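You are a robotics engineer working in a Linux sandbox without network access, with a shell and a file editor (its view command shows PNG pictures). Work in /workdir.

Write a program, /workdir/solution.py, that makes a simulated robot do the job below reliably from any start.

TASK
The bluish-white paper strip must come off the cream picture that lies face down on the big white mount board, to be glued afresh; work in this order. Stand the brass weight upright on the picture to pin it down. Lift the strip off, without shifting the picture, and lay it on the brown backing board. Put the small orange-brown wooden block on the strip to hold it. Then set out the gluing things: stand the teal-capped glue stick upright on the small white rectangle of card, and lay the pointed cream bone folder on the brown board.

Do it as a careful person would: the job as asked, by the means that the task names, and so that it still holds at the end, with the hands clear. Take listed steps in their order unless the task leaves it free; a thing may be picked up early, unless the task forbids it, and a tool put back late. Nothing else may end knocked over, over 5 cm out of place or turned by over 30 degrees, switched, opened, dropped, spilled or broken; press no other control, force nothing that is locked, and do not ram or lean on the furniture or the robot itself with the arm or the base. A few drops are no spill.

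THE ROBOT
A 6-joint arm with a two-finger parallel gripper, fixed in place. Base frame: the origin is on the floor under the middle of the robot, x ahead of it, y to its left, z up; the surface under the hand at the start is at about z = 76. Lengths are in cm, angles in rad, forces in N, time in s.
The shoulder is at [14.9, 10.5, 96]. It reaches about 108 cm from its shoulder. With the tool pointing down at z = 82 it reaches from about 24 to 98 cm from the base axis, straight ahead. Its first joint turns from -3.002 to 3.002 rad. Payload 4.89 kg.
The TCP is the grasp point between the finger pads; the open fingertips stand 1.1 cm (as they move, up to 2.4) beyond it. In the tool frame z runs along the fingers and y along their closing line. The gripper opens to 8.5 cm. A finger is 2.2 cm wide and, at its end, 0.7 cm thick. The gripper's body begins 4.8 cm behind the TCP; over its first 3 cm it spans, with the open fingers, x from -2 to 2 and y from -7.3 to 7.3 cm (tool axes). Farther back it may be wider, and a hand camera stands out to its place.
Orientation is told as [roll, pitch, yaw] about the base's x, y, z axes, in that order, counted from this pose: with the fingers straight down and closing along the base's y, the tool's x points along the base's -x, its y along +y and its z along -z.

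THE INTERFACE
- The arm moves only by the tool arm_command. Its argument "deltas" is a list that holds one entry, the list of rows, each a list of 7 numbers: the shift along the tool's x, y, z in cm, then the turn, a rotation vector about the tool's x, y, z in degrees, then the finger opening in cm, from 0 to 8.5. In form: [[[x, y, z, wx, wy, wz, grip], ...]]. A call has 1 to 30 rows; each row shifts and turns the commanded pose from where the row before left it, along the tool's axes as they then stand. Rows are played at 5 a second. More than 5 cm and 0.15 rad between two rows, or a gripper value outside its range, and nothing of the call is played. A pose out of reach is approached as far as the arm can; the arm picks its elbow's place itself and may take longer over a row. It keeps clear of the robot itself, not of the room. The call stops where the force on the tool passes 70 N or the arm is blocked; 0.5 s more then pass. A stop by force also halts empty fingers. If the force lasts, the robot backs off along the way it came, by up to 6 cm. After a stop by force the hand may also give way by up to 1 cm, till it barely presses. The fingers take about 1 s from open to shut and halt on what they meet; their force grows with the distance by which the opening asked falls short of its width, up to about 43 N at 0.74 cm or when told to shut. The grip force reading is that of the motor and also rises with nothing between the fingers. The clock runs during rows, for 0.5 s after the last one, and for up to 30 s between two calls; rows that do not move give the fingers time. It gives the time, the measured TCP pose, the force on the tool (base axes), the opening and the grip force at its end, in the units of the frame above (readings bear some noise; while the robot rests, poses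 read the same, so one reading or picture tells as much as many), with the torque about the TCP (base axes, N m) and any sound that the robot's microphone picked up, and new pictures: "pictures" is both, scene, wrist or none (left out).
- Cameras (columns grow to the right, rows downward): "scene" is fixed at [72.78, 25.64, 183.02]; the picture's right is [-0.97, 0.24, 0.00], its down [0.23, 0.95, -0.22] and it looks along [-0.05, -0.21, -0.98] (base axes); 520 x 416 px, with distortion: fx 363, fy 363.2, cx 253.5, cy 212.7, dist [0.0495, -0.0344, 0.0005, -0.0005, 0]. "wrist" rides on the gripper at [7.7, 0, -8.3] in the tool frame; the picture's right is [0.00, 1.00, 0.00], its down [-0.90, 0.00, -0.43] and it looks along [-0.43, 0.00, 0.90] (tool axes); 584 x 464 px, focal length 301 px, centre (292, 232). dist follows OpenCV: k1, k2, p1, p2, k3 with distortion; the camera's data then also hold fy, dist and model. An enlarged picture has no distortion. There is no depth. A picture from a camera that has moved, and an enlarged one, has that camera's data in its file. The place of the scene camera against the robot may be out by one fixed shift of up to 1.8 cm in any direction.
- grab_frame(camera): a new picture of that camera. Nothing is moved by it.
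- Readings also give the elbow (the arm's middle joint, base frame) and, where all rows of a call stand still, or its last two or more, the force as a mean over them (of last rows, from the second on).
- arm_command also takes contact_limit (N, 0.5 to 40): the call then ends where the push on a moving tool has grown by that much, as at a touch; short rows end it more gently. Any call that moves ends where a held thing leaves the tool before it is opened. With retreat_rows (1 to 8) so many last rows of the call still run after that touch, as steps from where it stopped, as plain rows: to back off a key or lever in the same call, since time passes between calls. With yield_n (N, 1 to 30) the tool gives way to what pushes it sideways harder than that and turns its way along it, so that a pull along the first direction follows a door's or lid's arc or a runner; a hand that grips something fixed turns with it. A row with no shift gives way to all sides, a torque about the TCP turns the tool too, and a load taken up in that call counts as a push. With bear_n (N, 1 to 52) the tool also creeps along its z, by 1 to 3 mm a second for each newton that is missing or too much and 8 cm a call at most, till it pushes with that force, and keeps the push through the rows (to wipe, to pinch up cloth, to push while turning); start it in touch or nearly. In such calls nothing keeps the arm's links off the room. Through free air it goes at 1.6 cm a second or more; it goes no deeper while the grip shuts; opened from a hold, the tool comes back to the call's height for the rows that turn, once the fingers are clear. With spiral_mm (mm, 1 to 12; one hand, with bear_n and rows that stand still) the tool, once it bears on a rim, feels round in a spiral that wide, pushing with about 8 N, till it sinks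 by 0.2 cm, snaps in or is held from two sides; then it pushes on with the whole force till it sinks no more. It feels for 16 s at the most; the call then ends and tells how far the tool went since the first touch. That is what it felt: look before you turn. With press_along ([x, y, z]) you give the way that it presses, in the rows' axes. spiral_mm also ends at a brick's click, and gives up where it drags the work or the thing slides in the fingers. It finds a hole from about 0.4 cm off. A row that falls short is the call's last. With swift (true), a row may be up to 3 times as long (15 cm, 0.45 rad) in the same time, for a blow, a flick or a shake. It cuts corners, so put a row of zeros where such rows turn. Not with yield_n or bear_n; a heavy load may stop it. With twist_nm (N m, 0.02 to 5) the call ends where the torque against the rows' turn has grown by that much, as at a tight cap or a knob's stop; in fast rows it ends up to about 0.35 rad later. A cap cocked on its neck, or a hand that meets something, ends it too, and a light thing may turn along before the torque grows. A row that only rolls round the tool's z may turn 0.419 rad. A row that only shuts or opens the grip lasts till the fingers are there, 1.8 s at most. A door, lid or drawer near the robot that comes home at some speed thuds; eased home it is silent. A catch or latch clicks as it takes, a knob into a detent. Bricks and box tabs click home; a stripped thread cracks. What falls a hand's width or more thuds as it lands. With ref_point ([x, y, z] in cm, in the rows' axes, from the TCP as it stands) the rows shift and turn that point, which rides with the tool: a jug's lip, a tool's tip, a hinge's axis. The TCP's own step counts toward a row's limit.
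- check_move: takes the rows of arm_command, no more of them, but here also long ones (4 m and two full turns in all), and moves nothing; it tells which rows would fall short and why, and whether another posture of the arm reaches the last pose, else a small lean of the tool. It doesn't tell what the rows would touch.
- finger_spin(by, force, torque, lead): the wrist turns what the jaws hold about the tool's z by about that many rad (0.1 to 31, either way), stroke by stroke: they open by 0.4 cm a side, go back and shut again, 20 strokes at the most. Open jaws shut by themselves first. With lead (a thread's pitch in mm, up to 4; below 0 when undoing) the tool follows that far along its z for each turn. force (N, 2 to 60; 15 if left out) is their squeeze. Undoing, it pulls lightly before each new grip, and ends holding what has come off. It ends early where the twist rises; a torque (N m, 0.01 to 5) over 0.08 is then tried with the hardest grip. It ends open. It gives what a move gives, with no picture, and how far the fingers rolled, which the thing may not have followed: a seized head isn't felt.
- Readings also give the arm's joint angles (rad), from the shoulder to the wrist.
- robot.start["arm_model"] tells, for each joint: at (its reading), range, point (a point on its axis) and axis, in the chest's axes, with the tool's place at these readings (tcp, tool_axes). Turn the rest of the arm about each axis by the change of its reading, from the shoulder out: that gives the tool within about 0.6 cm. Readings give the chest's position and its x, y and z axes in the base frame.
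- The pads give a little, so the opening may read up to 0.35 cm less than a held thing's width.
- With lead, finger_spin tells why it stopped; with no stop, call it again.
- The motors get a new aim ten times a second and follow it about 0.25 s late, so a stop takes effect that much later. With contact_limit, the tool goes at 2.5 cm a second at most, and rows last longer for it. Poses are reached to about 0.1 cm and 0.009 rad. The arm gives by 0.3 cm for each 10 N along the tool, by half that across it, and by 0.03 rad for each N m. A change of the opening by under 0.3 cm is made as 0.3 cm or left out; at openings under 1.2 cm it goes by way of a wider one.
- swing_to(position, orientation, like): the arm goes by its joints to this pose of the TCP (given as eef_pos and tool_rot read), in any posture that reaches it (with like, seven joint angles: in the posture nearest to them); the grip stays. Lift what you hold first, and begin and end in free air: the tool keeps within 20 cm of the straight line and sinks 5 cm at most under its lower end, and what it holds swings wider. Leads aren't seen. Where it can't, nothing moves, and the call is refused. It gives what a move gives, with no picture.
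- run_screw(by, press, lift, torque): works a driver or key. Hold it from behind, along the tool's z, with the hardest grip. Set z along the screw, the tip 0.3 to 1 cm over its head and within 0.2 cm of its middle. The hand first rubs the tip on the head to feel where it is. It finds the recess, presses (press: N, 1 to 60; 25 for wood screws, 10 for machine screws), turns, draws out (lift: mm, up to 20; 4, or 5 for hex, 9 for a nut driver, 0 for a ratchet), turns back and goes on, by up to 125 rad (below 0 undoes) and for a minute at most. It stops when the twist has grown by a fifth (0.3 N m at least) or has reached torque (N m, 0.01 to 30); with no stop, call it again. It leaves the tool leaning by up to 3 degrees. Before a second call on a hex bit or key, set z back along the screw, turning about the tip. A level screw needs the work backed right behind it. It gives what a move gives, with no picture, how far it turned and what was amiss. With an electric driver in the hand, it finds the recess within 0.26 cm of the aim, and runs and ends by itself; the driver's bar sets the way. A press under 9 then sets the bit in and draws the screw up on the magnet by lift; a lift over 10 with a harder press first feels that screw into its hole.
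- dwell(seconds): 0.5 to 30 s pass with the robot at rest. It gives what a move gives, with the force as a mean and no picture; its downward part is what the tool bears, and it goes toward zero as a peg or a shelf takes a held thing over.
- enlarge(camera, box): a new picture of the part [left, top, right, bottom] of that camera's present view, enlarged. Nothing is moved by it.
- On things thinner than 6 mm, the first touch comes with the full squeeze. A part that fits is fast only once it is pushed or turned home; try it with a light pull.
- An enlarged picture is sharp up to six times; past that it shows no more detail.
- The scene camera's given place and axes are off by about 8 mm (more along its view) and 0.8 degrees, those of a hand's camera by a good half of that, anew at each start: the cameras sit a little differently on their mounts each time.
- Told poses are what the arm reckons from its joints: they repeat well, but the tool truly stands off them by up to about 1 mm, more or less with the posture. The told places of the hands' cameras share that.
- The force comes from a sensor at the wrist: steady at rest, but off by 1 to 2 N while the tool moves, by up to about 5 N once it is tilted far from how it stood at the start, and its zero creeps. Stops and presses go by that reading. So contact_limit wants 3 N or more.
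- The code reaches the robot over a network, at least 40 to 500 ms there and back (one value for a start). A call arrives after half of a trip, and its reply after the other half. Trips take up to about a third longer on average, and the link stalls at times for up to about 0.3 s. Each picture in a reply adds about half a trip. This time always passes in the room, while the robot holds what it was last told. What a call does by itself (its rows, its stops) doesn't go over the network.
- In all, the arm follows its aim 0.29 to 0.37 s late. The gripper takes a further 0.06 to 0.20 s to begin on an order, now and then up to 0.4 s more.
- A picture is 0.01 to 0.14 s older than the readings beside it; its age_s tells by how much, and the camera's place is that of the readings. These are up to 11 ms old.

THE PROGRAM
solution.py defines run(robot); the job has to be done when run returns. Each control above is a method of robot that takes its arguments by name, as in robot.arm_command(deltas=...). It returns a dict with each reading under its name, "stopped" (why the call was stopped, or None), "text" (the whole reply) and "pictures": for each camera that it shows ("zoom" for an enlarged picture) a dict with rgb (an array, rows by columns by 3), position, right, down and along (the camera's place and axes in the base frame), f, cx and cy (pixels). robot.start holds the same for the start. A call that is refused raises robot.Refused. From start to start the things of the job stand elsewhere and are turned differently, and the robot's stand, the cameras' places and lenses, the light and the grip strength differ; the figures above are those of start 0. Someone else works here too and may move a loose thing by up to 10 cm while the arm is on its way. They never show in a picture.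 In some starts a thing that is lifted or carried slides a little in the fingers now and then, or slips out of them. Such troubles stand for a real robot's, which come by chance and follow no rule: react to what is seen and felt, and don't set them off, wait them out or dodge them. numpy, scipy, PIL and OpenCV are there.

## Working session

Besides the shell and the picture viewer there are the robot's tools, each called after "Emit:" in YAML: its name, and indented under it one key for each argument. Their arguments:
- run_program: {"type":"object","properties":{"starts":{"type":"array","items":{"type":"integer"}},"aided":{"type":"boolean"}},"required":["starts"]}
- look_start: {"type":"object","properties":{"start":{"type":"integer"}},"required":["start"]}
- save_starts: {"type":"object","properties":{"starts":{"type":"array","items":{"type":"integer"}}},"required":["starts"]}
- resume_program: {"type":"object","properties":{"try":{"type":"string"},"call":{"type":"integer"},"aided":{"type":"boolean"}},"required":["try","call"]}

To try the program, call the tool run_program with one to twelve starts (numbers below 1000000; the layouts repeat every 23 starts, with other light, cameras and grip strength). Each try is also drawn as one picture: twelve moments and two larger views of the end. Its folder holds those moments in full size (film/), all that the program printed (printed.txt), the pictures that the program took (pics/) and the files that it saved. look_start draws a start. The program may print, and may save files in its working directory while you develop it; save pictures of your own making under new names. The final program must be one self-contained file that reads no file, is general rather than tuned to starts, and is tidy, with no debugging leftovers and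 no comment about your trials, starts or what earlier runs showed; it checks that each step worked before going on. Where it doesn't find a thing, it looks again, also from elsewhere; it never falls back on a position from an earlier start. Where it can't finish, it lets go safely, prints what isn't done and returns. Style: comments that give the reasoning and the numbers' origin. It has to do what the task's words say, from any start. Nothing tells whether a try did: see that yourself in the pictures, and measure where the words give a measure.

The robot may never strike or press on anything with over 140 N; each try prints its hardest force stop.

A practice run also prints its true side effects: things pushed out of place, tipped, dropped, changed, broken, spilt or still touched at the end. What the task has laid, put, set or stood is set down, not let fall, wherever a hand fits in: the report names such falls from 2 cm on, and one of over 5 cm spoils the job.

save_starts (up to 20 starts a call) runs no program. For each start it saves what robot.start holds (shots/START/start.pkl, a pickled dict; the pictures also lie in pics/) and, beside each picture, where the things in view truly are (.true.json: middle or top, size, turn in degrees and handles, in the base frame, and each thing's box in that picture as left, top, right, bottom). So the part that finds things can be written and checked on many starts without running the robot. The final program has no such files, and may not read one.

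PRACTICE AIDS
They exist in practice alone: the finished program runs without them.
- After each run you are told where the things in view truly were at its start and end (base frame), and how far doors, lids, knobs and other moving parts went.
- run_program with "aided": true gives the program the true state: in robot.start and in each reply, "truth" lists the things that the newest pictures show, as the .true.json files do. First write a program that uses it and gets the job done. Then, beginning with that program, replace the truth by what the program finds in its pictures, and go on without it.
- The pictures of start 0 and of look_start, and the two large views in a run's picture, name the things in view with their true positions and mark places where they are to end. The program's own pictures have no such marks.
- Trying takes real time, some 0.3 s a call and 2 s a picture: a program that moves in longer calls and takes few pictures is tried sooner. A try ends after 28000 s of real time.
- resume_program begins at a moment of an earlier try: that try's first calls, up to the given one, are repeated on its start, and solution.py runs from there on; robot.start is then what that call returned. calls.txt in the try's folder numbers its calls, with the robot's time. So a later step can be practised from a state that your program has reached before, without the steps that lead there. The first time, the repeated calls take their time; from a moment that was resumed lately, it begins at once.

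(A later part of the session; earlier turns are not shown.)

```bash
cd /workdir && cat build.sh && wc -l dev/*.py && cat dev/p3_job.py
```

```text
#!/bin/sh
cd /workdir; cat dev/p1_vision.py dev/p2_arm.py dev/p3_job.py > dev/sol.py
if [ "$1" = final ]; then cp dev/sol.py solution.py; else cat dev/sol.py dev/hook.py > solution.py; fi
python3 -c "import ast;ast.parse(open('solution.py').read())"
    39 dev/base.py
    12 dev/e1.py
    12 dev/e10.py
    19 dev/e11.py
    25 dev/e12.py
    12 dev/e13.py
    12 dev/e14.py
     9 dev/e15.py
    12 dev/e16.py
    15 dev/e17.py
    22 dev/e2.py
    11 dev/e3.py
    15 dev/e4.py
    25 dev/e5.py
    16 dev/e6.py
    16 dev/e7.py
     2 dev/e8.py
    11 dev/e9.py
    90 dev/hook.py
   525 dev/p1_vision.py
   189 dev/p2_arm.py
   642 dev/p3_job.py
  1356 dev/sol.py
  3087 total


# ---------------------------------------------------------------- carrying low

CARRY_GAP = 1.6  # under a carried thing, over bare table: a slip is then a harmless fall
PASS_GAP = 0.9  # over anything that it has to cross


class Route:
    """A low way for the hand and its load. Tall things are gone round rather than over,
    and the way keeps off the picture where it can."""

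    def __init__(self, arm, load, clutter, things, mount):
        """`load` is a set of points on the held thing, in tool axes."""
        self.arm, self.mount = arm, mount
        self.body = np.vstack([load, hand_points(arm.width)])
        # The arm cuts corners, hence 2 cm of margin, save at the ends, which may be tight.
        self.tight, self.wide = (clutter.relief(things, margin) for margin in (0.4, 2.0))
        self.ends = []

    def lowered(self, pose):
        """The pose as low as it may be, and the cost of passing through it."""
        points = self.body @ pose.axes.T
        from_end = min(np.linalg.norm(pose.p[:2] - end.p[:2]) + 8 * abs(wrap(pose.yaw - end.yaw))
                       for end in self.ends)
        under = (self.tight if from_end < 3 else self.wide)(pose.p[:2] + points[:, :2])
        z = (np.maximum(under + PASS_GAP, CARRY_GAP) - points[:, 2]).max()
        fall = z + points[:, 2].min()
        pose = pose.at_z(TABLE + z)
        return pose, (1 + (fall / 2.5) ** 3 + 2 * (self.mount.depth(pose.p[:2]) > -2)
                      + 1000 * (not self.arm.reaches(pose)))

    def leg(self, start, goal):
        """Rows of 2 cm are 10 cm/s, too slow to tip the glue stick should it land."""
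        poses, costs = zip(*map(self.lowered, self.arm.path(start, goal.at_z(start.p[2]), 2.0)))
        return sum(costs), list(poses)

    def search(self, start, goal, depth):
        """The straight leg or the best way by one more point, with its legs improved in turn."""
        cost, poses = self.leg(start, goal)
        if depth == 0 or cost < 1.5 * len(poses):
            return poses
        a, b = start.p[:2], goal.p[:2]
        heading = np.arctan2(*(b - a)[::-1])
        places = [end + 9 * unit(k * np.pi / 4) for end in (a, b) for k in range(8)]
        places += [(a + b) / 2 + side * unit(heading + np.pi / 2) for side in (0, 7, -7, 14, -14, 22, -22)]
        best = None
        for xy, yaw in product(places, (start.yaw, goal.yaw, start.yaw + wrap(heading - start.yaw, np.pi))):
            via = Pose(np.r_[xy, start.p[2]], yaw, (start.lean + goal.lean) / 2)
            total = self.leg(start, via)[0]
            total += self.leg(via, goal)[0] if total < cost else 0
            if total < cost:
                cost, best = total, via
        return self.search(start, best, depth - 1) + self.search(best, goal, depth - 1) if best else poses

    def to(self, goal):
        """Poses from over the hand's place to over `goal`. The height changes by at most
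        2.5 cm a row, and is there a row early since the arm lags."""
        start = self.arm.pose
        self.ends = [start, goal]
        poses = [self.lowered(start)[0]] + self.search(start, goal, 2)
        rows = np.arange(len(poses))
        slack = 2.5 * np.maximum(np.abs(rows[:, None] - rows) - 1, 0)
        heights = (np.array([pose.p[2] for pose in poses]) - slack).max(axis=1)
        return [pose.at_z(z) for pose, z in zip(poses, heights)]


# ---------------------------------------------------------------- the job

HOVER = TABLE + 14.5  # TCP height at which the fingertips pass 2 cm over the glue stick
SURVEY = TABLE + 25.0  # from here the hand camera takes in a whole board
MOVED = 13.0  # search radius for a thing that someone may have moved by 10 cm
PINCH = 4.2  # shut from this opening, the fingers raise one clean fold in the strip
STRIP_HANG = 13.2  # how far the ends of the pinched strip hang below the TCP
STRIP_SPREAD = 8.5  # and how far to each side
RIDGE = (4.0, 4.7, 1.8)  # the size of the fold that stays in the strip
LAID_LENGTH = 28.5  # the strip's length with that fold
ATTEMPTS = 6


class Unfinished(Exception):
    """A step can't be completed."""


@dataclass
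class Grasp:
    pose: Pose
    span: float  # the thing's size between the fingers
    opening: float  # on the way in and out
    cost: float

    def in_hand(self, points):
        """Points on the thing, as it lay when it was gripped, in tool axes."""
        return (points - self.pose.p) @ self.pose.axes


def tightness(room):
    """The cost of passing something with less than 2 cm to spare."""
    return 2 * max(0.0, 2 - room) ** 2


class Job:
    def __init__(self, robot):
        self.robot = robot
        self.arm = Arm(robot)
        self.fix = {"scene": np.zeros(6), "wrist": np.zeros(6)}
        self.first_view = View(robot.start["pictures"]["scene"], self.fix["scene"])
        self.middle = self.first_view.ground(self.first_view.matrix[:2, 2], TABLE)[0]
        self.table_colour = None  # as the hand camera shows it
        self.view = None  # the hand camera's last view
        self.known = {}  # name -> Thing, where last seen
        self.fresh = set()  # things measured from above since anything was last touched
        self.clutter = Clutter(self.middle)
        self.held = None  # the name of the thing in the fingers
        self.load = None  # points on it, in tool axes
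        self.set_down = set()  # things that the hand has set down rather than lost
        self.ridge = None  # the fold in the laid strip
        self.missed = {}  # name -> Thing, as it lay when a close view last failed to show it

    # ------------------------------------------------------------ looking

    def glance(self, frames=1):
        """A view of the hand camera; of several frames, the darkest."""
        hulls, pose = self.arm.hand_hulls(), self.arm.pose
        if self.held:
            hulls.append(pose.p + self.load @ pose.axes.T)
        picture = min((self.robot.grab_frame(camera="wrist")["pictures"]["wrist"] for _ in range(frames)),
                      key=lambda frame: frame["rgb"].mean())
        self.view = View(picture, self.fix["wrist"], hulls, self.table_colour)
        return self.view

    def lying_about(self):
        return [thing for thing in self.known.values() if thing.name != self.held]

    def snap(self, wanted, radius=MOVED):
        """Take a view and measure the wanted thing in it; True if it shows. Other things
        are measured too if they lie steeply below, where perspective does little harm."""
        view, found = self.glance(), False
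        if wanted == "strip" and view.overexposed.mean() > 0.1:  # the exposure flickers by some 5 %
            view = self.glance(frames=8)
        for last in self.lying_about():
            steep = np.linalg.norm(last.xy - view.position[:2]) < 0.7 * (view.position[2] - TABLE)
            if last.name == wanted or steep:
                thing = find(view, last, self.known, radius if last.name == wanted else MOVED)
                if thing is not None:
                    self.known[last.name] = thing
                    found |= last.name == wanted
                    if steep and not self.held:
                        self.fresh.add(last.name)
        self.clutter.note(view, self.lying_about())
        return found

    def rise(self, z=HOVER):
        """Go up to at least this height: straight up as far as that is within reach."""
        pose = self.arm.pose
        if pose.p[2] < TABLE + 7.5:
            self.arm.shift_z(TABLE + 8 - pose.p[2])
        if self.arm.pose.p[2] < z - 0.5:
            self.arm.move(self.arm.drawn_in(pose.at_z(z)))

    def stand_over(self, xy, z=SURVEY, turn=0.0):
        """Bring the camera over a place, with the hand turned by `turn` from the bearing.
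        For a far place the tool leans toward it."""
        yaw = self.arm.bearing(xy) + turn
        for lean in (0.0, 0.15, 0.3) if turn == 0 else (0.0,):
            pose = Pose(np.r_[xy - (z - TABLE) * np.tan(lean) * unit(yaw), z], yaw, lean)
            if self.arm.reaches(pose):
                break
        self.rise()
        self.arm.opening = FULLY_OPEN
        self.arm.move(self.arm.drawn_in(pose))

    def from_afar(self, like, radius):
        """Sightings of a thing by the fixed camera, also with the arm drawn aside."""
        for aside in (0.0, -0.9, 0.9):
            if aside:
                self.stand_over(self.arm.pivot + 45 * unit(self.arm.bearing(self.middle) + aside))
            view = View(self.robot.grab_frame(camera="scene")["pictures"]["scene"], self.fix["scene"])
            thing = find(view, like, self.known, radius)
            if thing is not None:
                yield thing

    def guesses(self, name):
        """Where to look for a thing, as (place, turn of the hand, search radius): where it
        was, where the fixed camera shows it, and last the whole working area. The strip
        is only sought nearby, as the ruler looks like it."""
        if name in self.known:
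            yield from ((self.known[name].xy, turn, MOVED + 4 * abs(turn)) for turn in (0.0, 1.2, -1.2))
        if name == "strip":
            return
        yield from ((thing.xy, 0.0, MOVED) for thing in self.from_afar(Thing.at(name, self.middle), 70))
        for aside, radius in product((0.0, -0.45, 0.45), (80, 55)):
            yield self.arm.pivot + radius * unit(self.arm.bearing(self.middle) + aside), 0.0, 30

    def locate(self, name):
        """Find a thing and measure it from above."""
        if name in self.fresh:
            return self.known[name]
        for xy, turn, radius in self.guesses(name):
            self.known[name] = replace(self.known.get(name) or Thing.at(name, xy), xy=xy)
            self.stand_over(xy, turn=turn)
            if not self.snap(name, radius):
                continue
            if np.linalg.norm(self.known[name].xy - xy) > 8:
                self.stand_over(self.known[name].xy, turn=turn)
                if not self.snap(name):
                    continue
            self.fresh.add(name)
            return self.known[name]
        if name == "strip":  # if it is washed out in the hand camera, the fixed one has to do
            for strip in self.from_afar(self.known[name], MOVED):
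                self.known[name] = strip
                return strip
        raise Unfinished(f"the {name} is nowhere to be seen")

    def survey(self):
        """Find everything, and calibrate both cameras on the mount board."""
        scene = self.first_view
        mount = find(scene, Thing.at("mount", self.middle), {}, 70)
        if mount is not None:
            self.known["mount"] = mount
        mount = self.locate("mount")
        # Views from other sides and heights separate the camera's error from the board's place.
        views, mounts = [self.view], [mount]
        for turn, z in ((1.3, SURVEY - 4), (-1.3, SURVEY + 4)):
            self.stand_over(mount.xy, z, turn)
            if self.snap("mount") and np.linalg.norm(self.known["mount"].xy - mount.xy) < 3:
                views.append(self.view)
                mounts.append(self.known["mount"])
        self.table_colour = np.median([view.table_colour for view in views], axis=0)
        # The spreads are the errors stated for the two cameras' mounts.
        self.fix["wrist"], self.known["mount"] = calibrate(views, mounts, 0.5, 0.008)
        mount = find(scene, mount, {}, 6)
        if mount is not None:
            self.fix["scene"], _ = calibrate([scene], [mount], 1.5, 0.012, self.known["mount"])
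        for name in ("board", "card", "weight", "block", "glue", "folder"):
            thing = find(scene, Thing.at(name, self.middle), self.known, 70)
            if thing is not None:
                self.known[name] = thing
        self.clutter = Clutter(self.middle)  # drawn anew, now that the cameras are right
        for view in views:
            self.clutter.note(view, self.lying_about())
        self.known["strip"] = Thing.at("strip", self.known["mount"].xy, self.known["mount"].angle)
        self.locate("strip")
        for name in ("glue", "weight", "block", "folder"):  # the hand has to keep clear of these
            if name not in self.known:
                self.locate(name)

    # ------------------------------------------------------------ planning

    def standing(self, besides):
        """The known things that rise from the table."""
        things = [thing for thing in self.known.values() if thing.name not in FLAT and thing.name != besides]
        return things + ([self.ridge] if self.ridge and besides != "strip" else [])

    def obstacles(self, besides):
        """Points on all that the hand must not touch."""
        rims = self.clutter.rims()
        return np.vstack([at_height(rims, TABLE + h) for h in (0.5, 2.0, CLUTTER)] + [
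            at_height(thing.outline(), TABLE + h) for thing in self.standing(besides)
            for h in np.linspace(0.3, thing.height, int(thing.height) + 2)])

    def grasps(self, thing):
        """Ways to take a thing from above, each with a cost. For tight places the fingers
        may come with less play beside it, or take the block by its ends."""
        # The fingertips stop just over the table. The weight is held by its disc.
        tips, top = (0.4, DISC_HEIGHT) if thing.name == "weight" else (0.15, thing.height)
        yaws = np.arange(24) * np.pi / 12 if thing.is_round else thing.angle + np.array([0, np.pi])
        offsets = (0.0,) if thing.is_round else thing.length * np.array([0, 0.12, -0.12, 0.25, -0.25])
        leans = (0.0, 0.17, -0.17, 0.35, -0.35)
        if thing.name == "glue" and thing.is_round:  # as deep as the pads are long
            tips = thing.height - 3.7
        elif thing.name == "glue":  # a fallen stick: leaning back, so as to lean forward once it stands
            tips, yaws, offsets, leans = 0.3, (thing.angle,), (1.5, 2.5, 0.5), (-0.8, -0.65, -0.95)
        ways = list(product(yaws, offsets, [thing.width], (0.9, 0.5, 0.3)))
        if thing.name == "block":
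            ways += [(yaw + np.pi / 2, 0.0, thing.length, 0.45) for yaw in yaws]
        for (yaw, offset, span, play), lean in product(ways, leans):
            z = tips + tip_length(span) * np.cos(lean) + PAD_HALF_WIDTH * abs(np.sin(lean))
            xy = thing.world((offset, 0)) - (z - (tips + top) / 2) * np.tan(lean) * unit(yaw)
< truncated lines 310-381 >
...e again, the close view is not to be trusted."""
        if thing.name in self.missed and thing.lies_like(self.missed[thing.name]):
            return True
        if is_gone(self.glance(), thing, self.known, MOVED):
            self.missed[thing.name] = thing
            return False
        return True

    def close_in(self, thing, grasp):
        """Go down until the fingertips are 1.2 cm over the thing. It may have been moved
        on the way, so make sure that it is still there."""
        self.fresh.clear()
        self.set_down.discard(thing.name)
        self.arm.fingers(grasp.opening)
        gap = TABLE + thing.height + 1.2 + tip_length(grasp.opening) - grasp.pose.p[2]
        return self.descend(grasp.pose, max(gap, 1.0)) and self.still_there(thing)

    def holds(self, thing, grasp):
        """Whether the fingers are held apart by about the thing's size. The pads give, and
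        the block may lie on its side; the strip is two layers, and more would be the picture."""
        slack = 0.55 + (thing.width - thing.height) * (thing.name == "block")
        if not (self.arm.grips and grasp.span - slack < self.arm.width < grasp.span + 0.3):
            return False
        if not (thing.name == "glue" and thing.is_round):
            return True
        # The glue stick is long enough to slide down till its foot drags, and still be gripped.
        pose = self.arm.pose
        return not cap_has_sunk(self.glance(), pose.p + grasp.in_hand(cap_of(thing)) @ pose.axes.T)

    def pick(self, thing, grasp):
        """Go down round a thing and grip it. Leaves the pose of the grip in `grasp`."""
        arm = self.arm
        if not self.close_in(thing, grasp):
            return False
        if thing.height < 2:
            # A low thing is gripped right over the table, so feel for the table. The
            # fingertips come out as they shut; that and 0.1 cm is left under them.
            lift = tip_length(grasp.span) - tip_length(grasp.opening) + 0.1
            if not (self.descend(grasp.pose, 0.7) and arm.touch(1.7)) or arm.pose.p[2] > grasp.pose.p[2] + 0.3:
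                return False
            level = arm.pose.p[2] + lift
            for _ in range(3):  # the first step only takes the push off
                if abs(level - arm.pose.p[2]) > 0.05:
                    arm.shift_z(level - arm.pose.p[2])
        elif not self.descend(grasp.pose, 0.0):
            return False
        if not self.still_there(thing):
            return False
        # Asking 0.5 cm under its width squeezes the thin cap with some 25 N instead of 43.
        squeeze = grasp.span - 0.5 if thing.name == "glue" else 0.0
        arm.fingers(*np.arange(grasp.opening - 0.45, grasp.span - 0.1, -0.45), squeeze, squeeze)
        grasp.pose = grasp.pose.at_z(arm.pose.p[2])
        self.held, self.load = thing.name, grasp.in_hand(thing.solid())
        return self.holds(thing, grasp)

    def carry(self, thing, grasp, onto, destination):
        """Take the held thing over the pose that `destination()` gives, and look whether
        the thing `onto` is still there. Returns that pose, or None if it didn't get there."""
        for _ in range(ATTEMPTS):
            support, goal = self.known[onto], destination()
            if goal is None:
                break
            poses = Route(self.arm, self.load, self.clutter, self.standing(thing.name), self.known["mount"]).to(goal)
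            poses[:1] = self.arm.path(self.arm.pose, poses[0], 0.8)  # lifting off gently
            # The glue stick is checked every 4 cm, before its foot could push anything far.
            rows = 2 if thing.name == "glue" else len(poses)
            arrived = all(self.arm.follow(poses[first:first + rows]) and self.holds(thing, grasp)
                          for first in range(0, len(poses), rows))
            self.known[thing.name] = replace(thing, xy=self.arm.pose.p[:2])
            if not arrived:
                break
            if not self.snap(onto) or self.known[onto].lies_like(support):
                return goal
        return None

    def lower(self, pose):
        """Bring the held thing down on its support; the last of the way goes by feel."""
        return not self.descend(pose, 1.2) or self.arm.touch(3.0)

    def let_go(self, opening):
        """Ease the squeeze off before opening, or the thing twists as it comes free."""
        if self.arm.grips:
            self.arm.fingers(*np.repeat(np.clip(self.arm.width + np.array([-0.4, 0, 0.4]), 0, FULLY_OPEN), 2))
        self.arm.fingers(opening, opening)
        self.held = None
        self.rise()

    def abandon(self, opening):
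        """After a mishap: whatever is still in the fingers is lowered to rest, then let go."""
        if self.held:
            self.arm.fingers(self.arm.opening)
            if self.arm.grips:
                self.arm.touch(self.arm.pose.p[2] - TABLE)
        self.let_go(opening)

    def transfer(self, name, onto, spots, in_place):
        """See to it that a thing has been set down at one of `spots()` on the thing `onto`.
        One that has fallen there is taken up again and set down properly."""
        for attempts_left in range(ATTEMPTS, -1, -1):
            self.locate(onto)
            thing = self.locate(name)
            if name in self.set_down and in_place(thing):
                return
            if not attempts_left:
                raise Unfinished(f"the {name} did not get onto the {onto}")
            thing, grasp = self.approach(name, self.grasps, spots, HOVER + 5 * (name == "glue"))
            pose = self.pick(thing, grasp) and self.carry(
                thing, grasp, onto, lambda: self.best_spot(thing, grasp, spots(), self.obstacles(name))[1])
            if pose and self.lower(pose) and self.holds(thing, grasp):
                if name == "weight":  # it twists as it comes free, and would turn the picture along
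                    self.arm.shift_z(0.15)
                self.set_down.add(name)
                self.let_go(grasp.opening)
            else:
                self.abandon(grasp.opening)

    # ------------------------------------------------------------ the weight

    def picture_spots(self):
        """The picture lies in the middle of the mount board, 16.4 cm wide, with the strip
        along one edge. The weight goes 1.2 cm or more from the strip, and some 7 cm along
        from where that is pinched: abreast of the pinch it would be a mere pivot."""
        mount, strip = self.known["mount"], self.known["strip"]
        spots = []
        for u, v in product((7, -7, 8.5, -8.5, 5, -5, 2, -2), (0, 0.7, -0.7, 1.5, -1.5, 3, -3)):
            xy = mount.world((u, v))
            gap = -strip.depth(xy) - SIZE["weight"][0] / 2
            if gap > 1.2:
                cost = 0.5 * abs(abs(u) - 7) + 0.2 * abs(v) + max(0.0, 2 - gap)
                spots += [(cost, Thing.at("weight", xy, angle)) for angle in np.arange(12) * np.pi / 6]
        return spots

    def on_picture(self, weight):
        # The picture's half sizes are 14.1 and 8.2 cm; the weight's radius is 2.5.
        return (np.all(np.abs(self.known["mount"].local(weight.xy)) < (11.0, 5.2))
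                and self.known["strip"].depth(weight.xy) < -2.7)

    def stand_weight(self):
        self.transfer("weight", "mount", self.picture_spots, self.on_picture)

    # ------------------------------------------------------------ the strip

    def pinches(self, strip):
        """The strip lies flat, so it is pinched up from above with the fingers closing
        along its length, at its middle so that the two halves hang alike."""
        for side, offset in product((1, -1), (0.0, 2.0, -2.0, 4.0, -4.0)):
            p = np.r_[strip.world((offset, 0)), TABLE + strip.height + tip_length(PINCH)]
            yield Grasp(Pose(p, strip.angle + side * np.pi / 2), 0.0, PINCH, abs(offset))

    def strip_pose(self, strip, grasp):
        """Where to lay the strip: lengthwise on the brown board, leaving the near third
        free for the folder. The paper bends, so the tool may lean to reach a far board."""
        board = self.known["board"]
        away = np.sign(unit(self.arm.bearing(board.xy)) @ board.axes[1])
        obstacles = self.obstacles("strip")
        best, limit = None, np.inf
        for u, v, flip, lean in product((0, 1, -1), (2, 0.5, -1, -2), (0, np.pi), range(-4, 5)):
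            spot = replace(strip, xy=board.world((u, away * v)), angle=board.angle + flip)
            pose = replace(grasp.pose.carried(strip, spot), lean=0.09 * lean)
            cost = 0.3 * abs(u) + 0.2 * (2 - v) + abs(lean)
            if cost < limit and self.arm.reaches(pose.at_z(TABLE + STRIP_HANG + CARRY_GAP)):
                cost += self.pose_cost(pose, PINCH, obstacles)
                if cost < limit:
                    best, limit = pose, cost
        return best

    def pinch(self, strip, grasp, press):
        """Press the fingertips on the strip and shut them; it buckles up between them."""
        arm = self.arm
        if not (self.close_in(strip, grasp) and arm.touch(2.2)):
            return False
        arm.fingers(*[PINCH] * 4, bear_n=press)
        arm.fingers(*np.arange(PINCH - 0.5, 0, -0.5), 0, 0, 0, bear_n=press)
        arm.fingers(0)
        hanging = product(np.linspace(-1, 1, 5), np.linspace(-1, 1, 25))
        self.held = "strip"
        self.load = np.array([(u * strip.width / 2, v * STRIP_SPREAD, STRIP_HANG * abs(v)) for u, v in hanging])
        return self.holds(strip, grasp)

    def lay(self, strip, grasp, pose):
        """Lower the hanging strip so that its ends slide outward. The fingers open with a
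        light push on it, which draws the fold flat again as far as it will go."""
        arm = self.arm
        if arm.move(pose.shifted(z=1.2), step=0.8):
            arm.touch(2.5)
        if not self.holds(strip, grasp):
            return False
        arm.fingers(0, 0, 0, bear_n=3)
        arm.fingers(*np.linspace(1.3, PINCH, 7), bear_n=3)
        self.known["strip"] = Thing("strip", arm.pose.p[:2], pose.yaw + np.pi / 2, LAID_LENGTH, *SIZE["strip"][1:])
        self.ridge = Thing("ridge", arm.pose.p[:2], pose.yaw + np.pi / 2, *RIDGE)
        return True

    def on_board(self, thing):
        return self.known["board"].depth(thing.outline()).min() > -0.5

    def move_strip(self):
        for attempts_left in range(ATTEMPTS, -1, -1):
            self.locate("board")
            strip = self.locate("strip")
            if "strip" in self.set_down and self.on_board(strip):
                return
            if not attempts_left:
                raise Unfinished("the strip did not get onto the brown board")
            strip, grasp = self.approach("strip", self.pinches, lambda: [(0.0, self.known["strip"])], HOVER + 4)
            if self.strip_pose(strip, grasp) is None:
                raise Unfinished("the brown board is out of reach")
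            # With 4 N the pads take the strip along, but not the pinned picture under it.
            pose = self.pinch(strip, grasp, press=4 + ATTEMPTS - attempts_left) and self.carry(
                strip, grasp, "board", lambda: self.strip_pose(strip, grasp))
            if pose and self.lay(strip, grasp, pose):
                self.set_down.add("strip")
                self.let_go(PINCH)
            else:
                self.abandon(PINCH)

    # ------------------------------------------------------------ block, glue stick, folder

    def strip_spots(self):
        """Flat parts of the strip, clear of its fold. Lengthwise the block rests on it
        entirely; crosswise is for when reach demands it."""
        strip = self.known["strip"]
        ridge = strip.local(self.ridge.xy)[0]
        spots = []
        for u, turn in product(np.arange(-10, 10.1, 0.5), np.radians([0, 20, -20, 45, -45, 90])):
            reach = SIZE["block"][0] / 2 * np.cos(turn) + SIZE["block"][1] / 2 * abs(np.sin(turn))
            if abs(u - ridge) - reach > 2.8 and abs(u) + reach < strip.length / 2 - 0.8:
                cost = 0.1 * abs(u) + 2.5 * abs(np.sin(turn))
                spots += [(cost, Thing.at("block", strip.world((u, 0)), strip.angle + turn + flip))
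                          for flip in (0, np.pi)]
        return spots

    def on_strip(self, block):
        return self.known["strip"].depth(block.xy) > 1.0

    def put_block(self):
        self.transfer("block", "strip", self.strip_spots, self.on_strip)

    def card_spots(self):
        """The card's middle, or a little along it if that gives the hand more room for
        taking the folder afterwards."""
        card, folder = self.known["card"], self.known["folder"]
        spots = []
        for u in (0, 2, -2, 4, -4):
            xy = card.world((u, 0))
            cost = 0.2 * abs(u) + 0.5 * max(0.0, 10 - np.linalg.norm(xy - folder.xy))
            spots += [(cost, Thing.at("glue", xy, angle)) for angle in np.arange(12) * np.pi / 6]
        return spots

    def on_card(self, glue):
        return glue.is_round and self.known["card"].depth(glue.xy) > glue.width / 2 + 0.3

    def stand_glue(self):
        self.transfer("glue", "card", self.card_spots, self.on_card)

    def board_spots(self):
        """Places on the brown board with room both from its edges and from the strip."""
        board, strip = self.known["board"], self.known["strip"]
        spots = []
        for u, v, turn in product(np.arange(-10, 10.1, 2), np.arange(-9.5, 10, 0.5), (0, 0.3, -0.3, 0.7, -0.7)):
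            spot = Thing.at("folder", board.world((u, v)), board.angle + turn)
            outline = spot.outline()
            room = min(board.depth(outline).min(), -strip.depth(outline).max())
            if room > 0.7:
                cost = max(0.0, 3 - room) + 0.03 * abs(u) + abs(turn)
                spots += [(cost, spot), (cost, replace(spot, angle=spot.angle + np.pi))]
        return spots

    def lay_folder(self):
        self.transfer("folder", "board", self.board_spots, self.on_board)


def run(robot):
    job = Job(robot)
    steps = {"stand the weight on the picture": job.stand_weight,
             "lay the strip on the brown board": job.move_strip,
             "put the block on the strip": job.put_block,
             "stand the glue stick on the card": job.stand_glue,
             "lay the bone folder on the brown board": job.lay_folder}
    undone, current = list(steps), None
    try:
        job.survey()
        # A step that already holds only looks, so the second round is the final check.
        for current in 2 * list(steps):
            steps[current]()
            undone = [text for text in undone if text != current]
        current = None
    except (Unfinished, robot.Refused) as trouble:
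        print(f"Stopped: {trouble}. Not done:", "; ".join(text for text in steps if text in undone + [current]))
        job.abandon(job.arm.opening if not job.held else min(job.arm.width + 2, FULLY_OPEN))
    job.rise(SURVEY)
```

```bash
cd /workdir && cat dev/p2_arm.py && cat dev/hook.py
```

```text
# ---------------------------------------------------------------- the hand and the arm

FULLY_OPEN = 8.5
PAD_HALF_WIDTH = 1.1


def tip_length(opening):
    """How far the fingertips stand beyond the TCP, measured by touching the table."""
    return float(np.interp(opening, [0, 2, 3, 4, 5, 6.5, 8.5], [2.4, 2.4, 2.35, 2.23, 2.09, 1.74, 1.06]))


def hand_boxes(opening):
    """The half of the hand at y > 0, as (low, high) corners in tool axes; measured in
    side views of the hand."""
    y, tip = opening / 2, tip_length(opening)
    return np.array([
        [(-1.1, y, tip - 3.8), (1.1, y + 0.7, tip)],  # pad
        [(-1.1, y + 0.7, tip - 4.3), (1.1, y + 1.4, tip - 0.6)],  # its backing
        [(-1.9, y - 0.2, tip - 6.0), (1.9, y + 3.2, tip - 3.9)],  # knuckle
        [(-2.0, 0.0, -9.6), (2.0, 6.3 + 0.12 * opening, tip - 6.0)],  # links and palm
        [(-3.8, 0.0, -20.0), (3.8, 3.8, -10.3)],  # body
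        [(-5.8, 0.0, -12.4), (-2.9, 1.9, -8.5)],  # box on its side
        [(2.9, 0.0, -12.0), (10.0, 1.6, -8.2)],  # camera
    ])


def hand_points(opening):
    """Points about 1 cm apart all through the parts of the hand that come near the table."""
    boxes = np.delete(hand_boxes(opening), 4, axis=0)
    half = np.array([point for low, high in boxes for point in product(
        *(np.linspace(a, b, int(b - a) + 2) for a, b in zip(low[:2], high[:2])), (low[2], high[2]))])
    return np.vstack([half, half * (1, -1, 1)])


@dataclass
class Pose:
    """A pose of the TCP. The fingers close across `yaw`, the camera trails behind, and
    `lean` tips the fingers forward about their closing line."""
    p: np.ndarray
    yaw: float
    lean: float = 0.0
    roll: float = 0.0

    @cached_property
    def axes(self):
        turn = Rotation.from_euler("xyz", [self.roll, -self.lean, self.yaw])
        return turn.as_matrix() @ np.diag([-1.0, 1.0, -1.0])

    def shifted(self, x=0.0, y=0.0, z=0.0):
        return replace(self, p=self.p + (x, y, z))

    def at_z(self, z):
        return self.shifted(z=z - self.p[2])

    def carried(self, start, end):
        """This pose after the thing in its fingers has gone from `start` to `end`."""
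        if end.height > start.height:  # stood up by a quarter turn about the closing line
            up, back = start.local(self.p[:2])[0] + start.length / 2, self.p[2] - TABLE - start.height / 2
            return Pose(np.r_[end.world((-back, 0)), TABLE + up], end.angle, self.lean + np.pi / 2)
        return replace(self, p=np.r_[end.world(start.local(self.p[:2])), self.p[2]],
                       yaw=self.yaw + end.angle - start.angle)

    def clearance(self, opening, points):
        """The least distance from the hand to these points."""
        local = (points - self.p) @ self.axes
        local[:, 1] = np.abs(local[:, 1])
        low, high = hand_boxes(opening).transpose(1, 0, 2)[:, :, None]
        gaps = np.maximum(np.maximum(low - local, local - high), 0)
        return float(np.sqrt((gaps ** 2).sum(axis=-1).min(initial=100.0)))


class Arm:
    """Moves by poses in the base frame, and knows what it can reach."""

    def __init__(self, robot):
        self.robot = robot
        self.reading = robot.start
        self.opening = FULLY_OPEN  # the opening last asked for
        model = robot.start["arm_model"]
        base, shoulder, _, elbow, wrist1, wrist2, flange = np.array(model["point"]) + robot.start["chest position"]
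        side, link = np.array(model["axis"][1]), np.array(model["axis"][5])
        self.pivot, self.shoulder_z = base[:2], shoulder[2]
        self.side_offset = (flange - base) @ side
        self.span = sum(np.linalg.norm(np.cross(b - a, side)) for a, b in ((shoulder, elbow), (elbow, wrist1)))
        self.link_length = abs((flange - wrist2) @ link)
        self.hand_length = (model["tcp"] - np.array(model["point"][5])) @ model["axis"][6]

    @property
    def pose(self):
        roll, pitch, yaw = self.reading["tool_rot"]
        return Pose(np.array(self.reading["eef_pos"], float), yaw, -pitch, roll)

    @property
    def width(self):
        return self.reading["width"]

    @property
    def grips(self):
        """Whether something keeps the fingers apart; two layers of paper read 0.16 cm."""
        return self.width > self.opening + (0.12 if self.opening else 0.06)

    def bearing(self, xy):
        """The direction of a point from the first joint's axis."""
        x, y = xy[:2] - self.pivot
        return np.arctan2(y, x)

    def reaches(self, pose):
        """Whether the pose leaves the elbow 1 cm of stretch and the last joint, which
        ends at 3.05 rad, a quarter of a radian."""
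        along = pose.axes[:, 2]
        wrist = pose.p - self.hand_length * along
        radius = np.linalg.norm(wrist[:2] - self.pivot)
        if radius < 28:
            return False
        heading = self.bearing(wrist) - np.arcsin(self.side_offset / radius)
        back = np.cross(np.r_[unit(heading + np.pi / 2), 0], along)
        wrist = wrist + self.link_length * back / np.linalg.norm(back)
        span = np.hypot((wrist[:2] - self.pivot) @ unit(heading), wrist[2] - self.shoulder_z)
        return span < self.span - 1.0 and abs(wrap(pose.yaw - heading)) < 2.8

    def drawn_in(self, pose):
        """The pose, drawn toward the robot as far as it takes to reach it."""
        step = -0.5 * unit(self.bearing(pose.p))
        for count in range(80):
            if self.reaches(pose.shifted(*count * step)):
                return pose.shifted(*count * step)
        return pose

    def play(self, rows, **options):
        """Play rows, 30 to a call. Returns False if the robot stopped them."""
        for first in range(0, len(rows), 30):
            deltas = [[[float(value) for value in row] for row in rows[first:first + 30]]]
            self.reading = self.robot.arm_command(deltas=deltas, pictures="none", **options)
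            if self.reading["stopped"]:
                return False
        return True

    def follow(self, poses, **options):
        rows, here = [], self.pose
        for there in poses:
            turn = Rotation.from_matrix(here.axes.T @ there.axes).as_rotvec(degrees=True)
            rows.append([*(there.p - here.p) @ here.axes, *turn, self.opening])
            here = there
        return self.play(rows, **options)

    def path(self, start, goal, step):
        """Poses at most `step` cm and 0.12 rad apart. Radius and bearing change evenly,
        which keeps a long way as well within reach as its ends are; the yaw counts from
        the bearing, so the last joint never runs into its stop."""
        def polar(pose):
            bearing = self.bearing(pose.p)
            return np.array([np.linalg.norm(pose.p[:2] - self.pivot), bearing, pose.p[2],
                             wrap(pose.yaw - bearing + 0.2) - 0.2, pose.lean, pose.roll])

        first = polar(start)
        change = polar(goal) - first
        change[1] = wrap(change[1])
        way = np.linalg.norm(change[:3] * (1, first[0] + max(change[0], 0), 1))
        turn = np.linalg.norm([change[1] + change[3], change[4], change[5]])
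        count = int(max(way / step, turn / 0.12)) + 1
        steps = first + np.arange(1, count + 1)[:, None] / count * change
        return [Pose(np.r_[self.pivot + radius * unit(bearing), z], bearing + yaw, lean, roll)
                for radius, bearing, z, yaw, lean, roll in steps]

    def move(self, goal, step=3.5, **options):
        return self.follow(self.path(self.pose, goal, step), **options)

    def shift_z(self, dz, step=2.0, **options):
        """Go straight up or down."""
        count = int(np.ceil(abs(dz) / step))
        return self.follow([self.pose.shifted(z=dz * k / count) for k in range(1, count + 1)], **options)

    def touch(self, depth):
        """Sink by up to `depth` till something is felt; True if so. At 0.5 cm/s the
        arm's lag of 0.3 s adds only about 5 N to the 3 N asked for."""
        return not self.shift_z(-depth, step=0.1, contact_limit=3)

    def fingers(self, *openings, **options):
        """Stand still and go through these openings, one to a row."""
        self.opening = openings[-1]
        return self.play([[0] * 6 + [opening] for opening in openings], **options)

    def hand_hulls(self):
        """The fingers and the palm as sets of corners in the base frame."""
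        pose = self.pose
        return [pose.p + np.array(list(product(*box.T))) * (1, side, 1) @ pose.axes.T
                for box in hand_boxes(self.width)[:4] for side in (1, -1)]


# ---- development only
import pickle as _pk, time as _tm
_N={'board':'brown backing board','card':'mount board offcut','weight':'brass paper weight','block':'pine offcut','glue':'glue stick','folder':'bone folder','mount':'white mount board','strip':"picture's paper strip"}
_T={}; _LOG=open('log.txt','w'); _V=[]; _C={}; _E=[]; _S={}
def _p(*a): print(*a,file=_LOG,flush=True)
def _r(x): return np.round(np.array(x,float),2).tolist()
class _Spy:
    def __init__(s,r):
        s._r=r; s.start=r.start; s.Refused=r.Refused; s.n=0
        for t in r.start.get('truth') or []: _T[t['name']]=t
    def __getattr__(s,k):
        f=getattr(s._r,k)
        def g(**kw):
            rep=f(**kw); s.n+=1
            for t in rep.get('truth') or []:
                o=_T.get(t['name']); _T[t['name']]=t
                if o and t['name']=='watercolour picture' and np.abs(np.array(o['own_corners'])-t['own_corners']).max()>0.15: _p('      picture moved',t['own_corners'][::2])
                if o and 'tilt' in t and (np.abs(np.array(o['centre'])-t['centre']).max()>0.15 or o.get('tilt')!=t['tilt']):
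                    _p('      T',t['name'],t['centre'],t.get('yaw'),'tilt',t['tilt'])
                    if t['name'] not in _N.values() and 'tape' not in t['name']: _E.append('moved:'+t['name'])
                if o and t['name']==_N['strip'] and np.abs(np.array(o['own_corners'])-t['own_corners']).max()>0.25: _p('      T strip',t['centre'],t['own_corners'][::2],'top',t['top_z'],t['lies_open'])
            if k=='arm_command':
                _p('   #%d t%.0f n%d'%(s.n,rep['t'],len(kw['deltas'][0])),rep['eef_pos'],_r(rep['tool_rot']),'F',rep['ft_force'],'w',rep['width'],'gf',rep['gripper_force'],{a:b for a,b in kw.items() if a not in('deltas','pictures')} or '',(rep['stopped'] or '')[:50],rep.get('sound',''))
                if rep['stopped'] and 'changed by as much' not in rep['stopped']: _E.append('#%d %s'%(s.n,rep['stopped'][:45]))
            s.last=rep; _S['n']=s.n
            return rep
        return g
def _wrapm(name,after=None,cls=Job,quiet=False):
    f=getattr(cls,name)
    def g(self,*a,**k):
        if not quiet: _p(name,*[x if isinstance(x,str) else '' for x in a])
        t0=_tm.process_time()
        r=f(self,*a,**k)
        if after: after(self,r,a)
        return r
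    setattr(cls,name,g)
def _glance(self,r,a):
    _V.append(dict(picture=self.view.picture,hidden=np.packbits(self.view.hidden),fix=self.fix['wrist'].copy(),truth=dict(_T),known={n:dict(t.__dict__) for n,t in self.known.items()},held=self.held,colour=self.table_colour,call=_S['n'],
        state=_pk.dumps({k:(v if k not in('known','ridge') else ({n:t.__dict__ for n,t in v.items()} if k=='known' else v and v.__dict__)) for k,v in self.__dict__.items() if k in('fix','table_colour','known','held','load','set_down','ridge')}),taken=np.packbits(self.clutter.taken),seenmap=np.packbits(self.clutter.seen),middle=self.middle))
    _S['old']={n:t for n,t in self.known.items()}
def _snap(self,found,a):
    out=[]
    for n,t in sorted(self.known.items()):
        if t is _S['old'][n]: continue
        e=''
        if _N[n] in _T:
            d=np.linalg.norm(t.xy-_T[_N[n]]['centre'][:2]); e='e%.2f'%d
            if d>1.0 and len(_V)>3: _E.append('v%d %s e%.1f'%(len(_V)-1,n,d))
        out.append('%s(%.1f,%.1f)%s %s'%(n,*t.xy,'LYING' if n=='glue' and not t.is_round else '',e))
    if not found and not self.held: _E.append('v%d no %s'%(len(_V)-1,a[0]))
    _p('  view',len(_V)-1,a[0],found,'|'.join(out))
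_wrapm('glance',_glance,quiet=True)
_wrapm('snap',_snap,quiet=True)
_wrapm('survey',lambda s,r,a:_p('  fix',_r(s.fix['wrist'][:3]),_r(np.degrees(s.fix['wrist'][3:])),_r(s.fix['scene'][:3])))
def _bg(s,g,a):
    if g is None: _E.append('nograsp '+a[0].name); return _p('  no grasp')
    _p('  grasp',_r(g.pose.p),'yaw %.2f lean %.2f cost %.2f'%(g.pose.yaw,g.pose.lean,g.cost),'room %.1f'%g.pose.clearance(g.opening,s.obstacles(a[0].name)))
_wrapm('best_grasp',_bg,quiet=True)
def _rt(s,poses,a):
    h=[p.p[2]+(s.body@p.axes.T)[:,2].min()-TABLE for p in poses]
    _p('  route',len(poses),'h',' '.join('%.0f'%x for x in h)); _C.setdefault('h',[]).append(round(float(max(h)),1))
_wrapm('to',_rt,cls=Route,quiet=True)
_ig=is_gone
def is_gone(view,thing,known,radius):
    r=_ig(view,thing,known,radius)
    _p('  view',len(_V)-1,'gone?',thing.name,r,'' if thing.name=='glue' else _r(agreement(view,thing,*look_of(view,thing,known))))
    if r: _E.append('v%d gone %s'%(len(_V)-1,thing.name))
    return r
def _cnt(n):
    def f(s,r,a):
        k=a[0].name; _C[k]=_C.get(k,'')+(n[0].upper() if r else n[0])
    return f
for _n in ('pick','pinch','carry','lay'): _wrapm(_n,_cnt(_n))
for _n in ('let_go','abandon','stand_weight','move_strip','put_block','stand_glue','lay_folder'): _wrapm(_n)
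_cd=cap_has_sunk
def cap_has_sunk(view,cap):
    r=_cd(view,cap)
    if r: _p('  view',len(_V)-1,'cap has sunk'); _E.append('v%d sunk'%(len(_V)-1))
    else: _V[-1]['picture']=None
    return r
def _pic():
    P=[np.array(d['truth']['watercolour picture']['own_corners'])[:,:2] for d in _V if 'watercolour picture' in d['truth']]
    if P: _C['pic']=round(float(max(np.linalg.norm(p-P[0],axis=1).max() for p in P)),2)
_run=run
def run(robot):
    try: _run(_Spy(robot))
    finally:
        _pic(); _pk.dump(_V,open('views.pkl','wb')); print(_C,_E)
```

```bash
cd /workdir && sed -n 262,350p dev/p3_job.py; cat dev/base.py; cat dev/e17.py; cat tmp/ed.py
```

```text
    def grasps(self, thing):
        """Ways to take a thing from above, each with a cost. For tight places the fingers
        may come with less play beside it, or take the block by its ends."""
        # The fingertips stop just over the table. The weight is held by its disc.
        tips, top = (0.4, DISC_HEIGHT) if thing.name == "weight" else (0.15, thing.height)
        yaws = np.arange(24) * np.pi / 12 if thing.is_round else thing.angle + np.array([0, np.pi])
        offsets = (0.0,) if thing.is_round else thing.length * np.array([0, 0.12, -0.12, 0.25, -0.25])
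        leans = (0.0, 0.17, -0.17, 0.35, -0.35)
        if thing.name == "glue" and thing.is_round:  # as deep as the pads are long
            tips = thing.height - 3.7
        elif thing.name == "glue":  # a fallen stick: leaning back, so as to lean forward once it stands
            tips, yaws, offsets, leans = 0.3, (thing.angle,), (1.5, 2.5, 0.5), (-0.8, -0.65, -0.95)
        ways = list(product(yaws, offsets, [thing.width], (0.9, 0.5, 0.3)))
        if thing.name == "block":
            ways += [(yaw + np.pi / 2, 0.0, thing.length, 0.45) for yaw in yaws]
        for (yaw, offset, span, play), lean in product(ways, leans):
            z = tips + tip_length(span) * np.cos(lean) + PAD_HALF_WIDTH * abs(np.sin(lean))
            xy = thing.world((offset, 0)) - (z - (tips + top) / 2) * np.tan(lean) * unit(yaw)
            cost = 2 * tightness(play) + 6 * abs(lean - leans[0]) + 0.4 * abs(offset - offsets[0])
            yield Grasp(Pose(np.r_[xy, TABLE + z], yaw, lean), span, span + 2 * play, cost)

    def pose_cost(self, pose, opening, obstacles):
        """Infinite if the hand can't get there or comes within 0.3 cm of something (about
        the error of the calibrated camera); else it prefers room and a plain wrist."""
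        if not (self.arm.reaches(pose) and self.arm.reaches(pose.at_z(max(pose.p[2] + 2, TABLE + 8)))):
            return np.inf
        near = obstacles[np.linalg.norm(obstacles[:, :2] - pose.p[:2], axis=1) < 20]
        room = pose.clearance(opening, near)
        if room < 0.3:
            return np.inf
        return tightness(room) + 0.2 * abs(wrap(pose.yaw - self.arm.bearing(pose.p)))

    def best_spot(self, thing, grasp, spots, obstacles, limit=np.inf):
        """Of `spots`, pairs of a cost and a place for the thing, the cheapest one under
        `limit` for this grasp. Returns its cost and the hand's pose there, or None."""
        best = None
        for cost, spot in sorted(spots, key=lambda pair: pair[0]):
            if cost >= limit:
                break
            pose = grasp.pose.carried(thing, spot)
            cost += self.pose_cost(pose, grasp.opening, obstacles)
            if cost < limit:
                limit, best = cost, pose
        return limit, best

    def best_grasp(self, thing, grasps, spots):
        """The cheapest grasp, counting what it leaves possible at the destination, or None."""
        obstacles = self.obstacles(thing.name)
        least = min((cost for cost, _ in spots), default=np.inf)
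        rated = [(g.cost + self.pose_cost(g.pose, g.opening, obstacles), g) for g in grasps]
        best, limit = None, np.inf
        for cost, grasp in sorted(rated, key=lambda pair: pair[0]):
            if cost + least >= limit:
                break
            rest, pose = self.best_spot(thing, grasp, spots, obstacles, limit - cost)
            if pose is not None:
                best, limit = grasp, cost + rest
        return best

    # ------------------------------------------------------------ picking and placing

    def approach(self, name, grasps, spots, hover):
        """Hover over a thing, lined up for the best grasp. The thing is measured once more
        from there, and the grasp chosen anew if it has been moved meanwhile."""
        for attempt in range(ATTEMPTS):
            thing = self.locate(name)
            grasp = self.best_grasp(thing, grasps(thing), spots())
            if grasp is None:  # perspective may fake a lack of room, so look from another side
                self.stand_over(thing.xy, turn=1.2 * (-1) ** attempt)
                self.snap(name)
                continue
            self.arm.move(self.arm.drawn_in(grasp.pose.at_z(hover)))
            self.fresh.discard(name)
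            seen, now = self.snap(name), self.known[name]
            # A thing that has been found again after a miss just doesn't show from here.
            if now.lies_like(thing) and (seen or attempt):
                grasp.pose = grasp.pose.carried(thing, now)
                if np.isfinite(self.pose_cost(grasp.pose, grasp.opening, self.obstacles(name))):
                    return now, grasp
        raise Unfinished(f"the hand finds no room to take the {name} and set it down")

    def descend(self, pose, gap):
        """Go down to `gap` over a pose. False if something was met on the way."""
        upper = pose.at_z(max(pose.p[2] + gap, TABLE + 8))
        return all(self.arm.move(goal, step=0.5, contact_limit=6) for goal in (upper, pose.shifted(z=gap))
                   if goal.p[2] < self.arm.pose.p[2] - 0.2)

    def still_there(self, thing):
import numpy as np, cv2
from scipy.spatial.transform import Rotation as Rot
DOWN=np.diag([-1.,1.,-1.])
def rot_of(rpy): return Rot.from_euler('xyz',rpy).as_matrix()@DOWN
def down(yaw,pitch=0.): return Rot.from_euler('xyz',[0,pitch,yaw]).as_matrix()@DOWN
class Arm:
    def __init__(s,robot):
        s.r=robot; s.last=robot.start; s.grip=min(8.5,robot.start['width']); s.truth={}; s.note(robot.start)
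    def note(s,rep):
        if 'eef_pos' in rep: s.last=rep
        for t in rep.get('truth',[]) or []:
            s.truth[t['name']]=t
        return rep
    @property
    def p(s): return np.array(s.last['eef_pos'],float)
    @property
    def R(s): return rot_of(s.last['tool_rot'])
    def rows(s,p0,R0,p1,R1,grip,step=4.0,turn=0.13):
        rv=Rot.from_matrix(R0.T@R1).as_rotvec()
        n=max(1,int(np.ceil(np.linalg.norm(p1-p0)/step)),int(np.ceil(np.linalg.norm(rv)/turn)))
        out=[];R=R0
        for i in range(n):
            out.append([*(R.T@(p1-p0)/n),*np.degrees(rv/n),grip]); R=R@Rot.from_rotvec(rv/n).as_matrix()
        return [[float(v) for v in r] for r in out]
    def play(s,rows,**kw):
        pics=kw.pop('pictures','none')
        for i in range(0,len(rows),30):
            rep=s.note(s.r.arm_command(deltas=[rows[i:i+30]],pictures=pics if i+30>=len(rows) else 'none',**kw))
            if rep['stopped']: break
        return rep
    def move(s,p,R=None,grip=None,step=4.0,**kw):
        if grip is not None: s.grip=grip
        R=s.R if R is None else R
        return s.play(s.rows(s.p,s.R,np.array(p,float),R,s.grip,step),**kw)
    def fingers(s,grip,n=1,**kw):
        s.grip=grip
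        return s.play([[0,0,0,0,0,0,float(grip)]]*n,**kw)
def show(tag,rep):
    print(tag,'t',rep['t'],rep['eef_pos'],rep['tool_rot'],'F',rep['ft_force'],'w',rep['width'],'gf',rep['gripper_force'],'stop',rep['stopped'])
def pic(a):
    c=np.array(a.truth['watercolour picture']['own_corners'])[:,:2]; e=(c[1]-c[0])+(c[2]-c[3])
    s=np.array(a.truth["picture's paper strip"]['own_corners'])[:,:2]; d=((s[1]-s[0])+(s[2]-s[3]))/2
    return np.degrees(np.arctan2(e[1],e[0])), s.mean(0), d/np.linalg.norm(d), np.linalg.norm(d)
def run(robot):
    a=Arm(robot); a.grip=4.2; a.note(robot.grab_frame(camera='wrist')); R=down(a.last['tool_rot'][2])
    def go(gs,n): a.grip=gs[-1]; return a.play([[0,0,0,0,0,0,float(g)] for g in gs],bear_n=n)
    for off,op in TRIALS:
        a.move(a.p+(0,0,2.5)); a.fingers(op,2); _,m,d,_=pic(a)
        a.move(np.r_[m+off*d,81],R); a.move(np.r_[m+off*d,76.25+np.interp(op,[3,4,5,6.5,8.5],[2.35,2.23,2.09,1.74,1.06])+0.4],R)
        a.move(a.p-(0,0,1),step=0.1,contact_limit=3); go([op]*4,4)
        t0,m0,_,l0=pic(a); r=go([op-0.4,op-0.4],4); t1,m1,_,l1=pic(a); top=a.truth["picture's paper strip"]['top_z']
        print('off %.1f op %.1f w %.2f turn %.2f shift %.2f short %.2f top %.1f'%(off,op,r['width'],t1-t0,(m1-m0)@d,l0-l1,top),r['ft_force'])
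        go([op,op],4)
TRIALS=[(0.05,6.2),(0.05,4.2)]
V='/workdir/dev/p1_vision.py'; A='/workdir/dev/p2_arm.py'; J='/workdir/dev/p3_job.py'; H='/workdir/dev/hook.py'
def sub(path, old, new):
    s=open(path).read(); assert s.count(old)==1, (s.count(old), old)
    open(path,'w').write(s.replace(old,new))
def between(path, first, after, new):
    s=open(path).read(); a=s.index(first); b=s.index(after,a)
    open(path,'w').write(s[:a]+new+s[b:])
```

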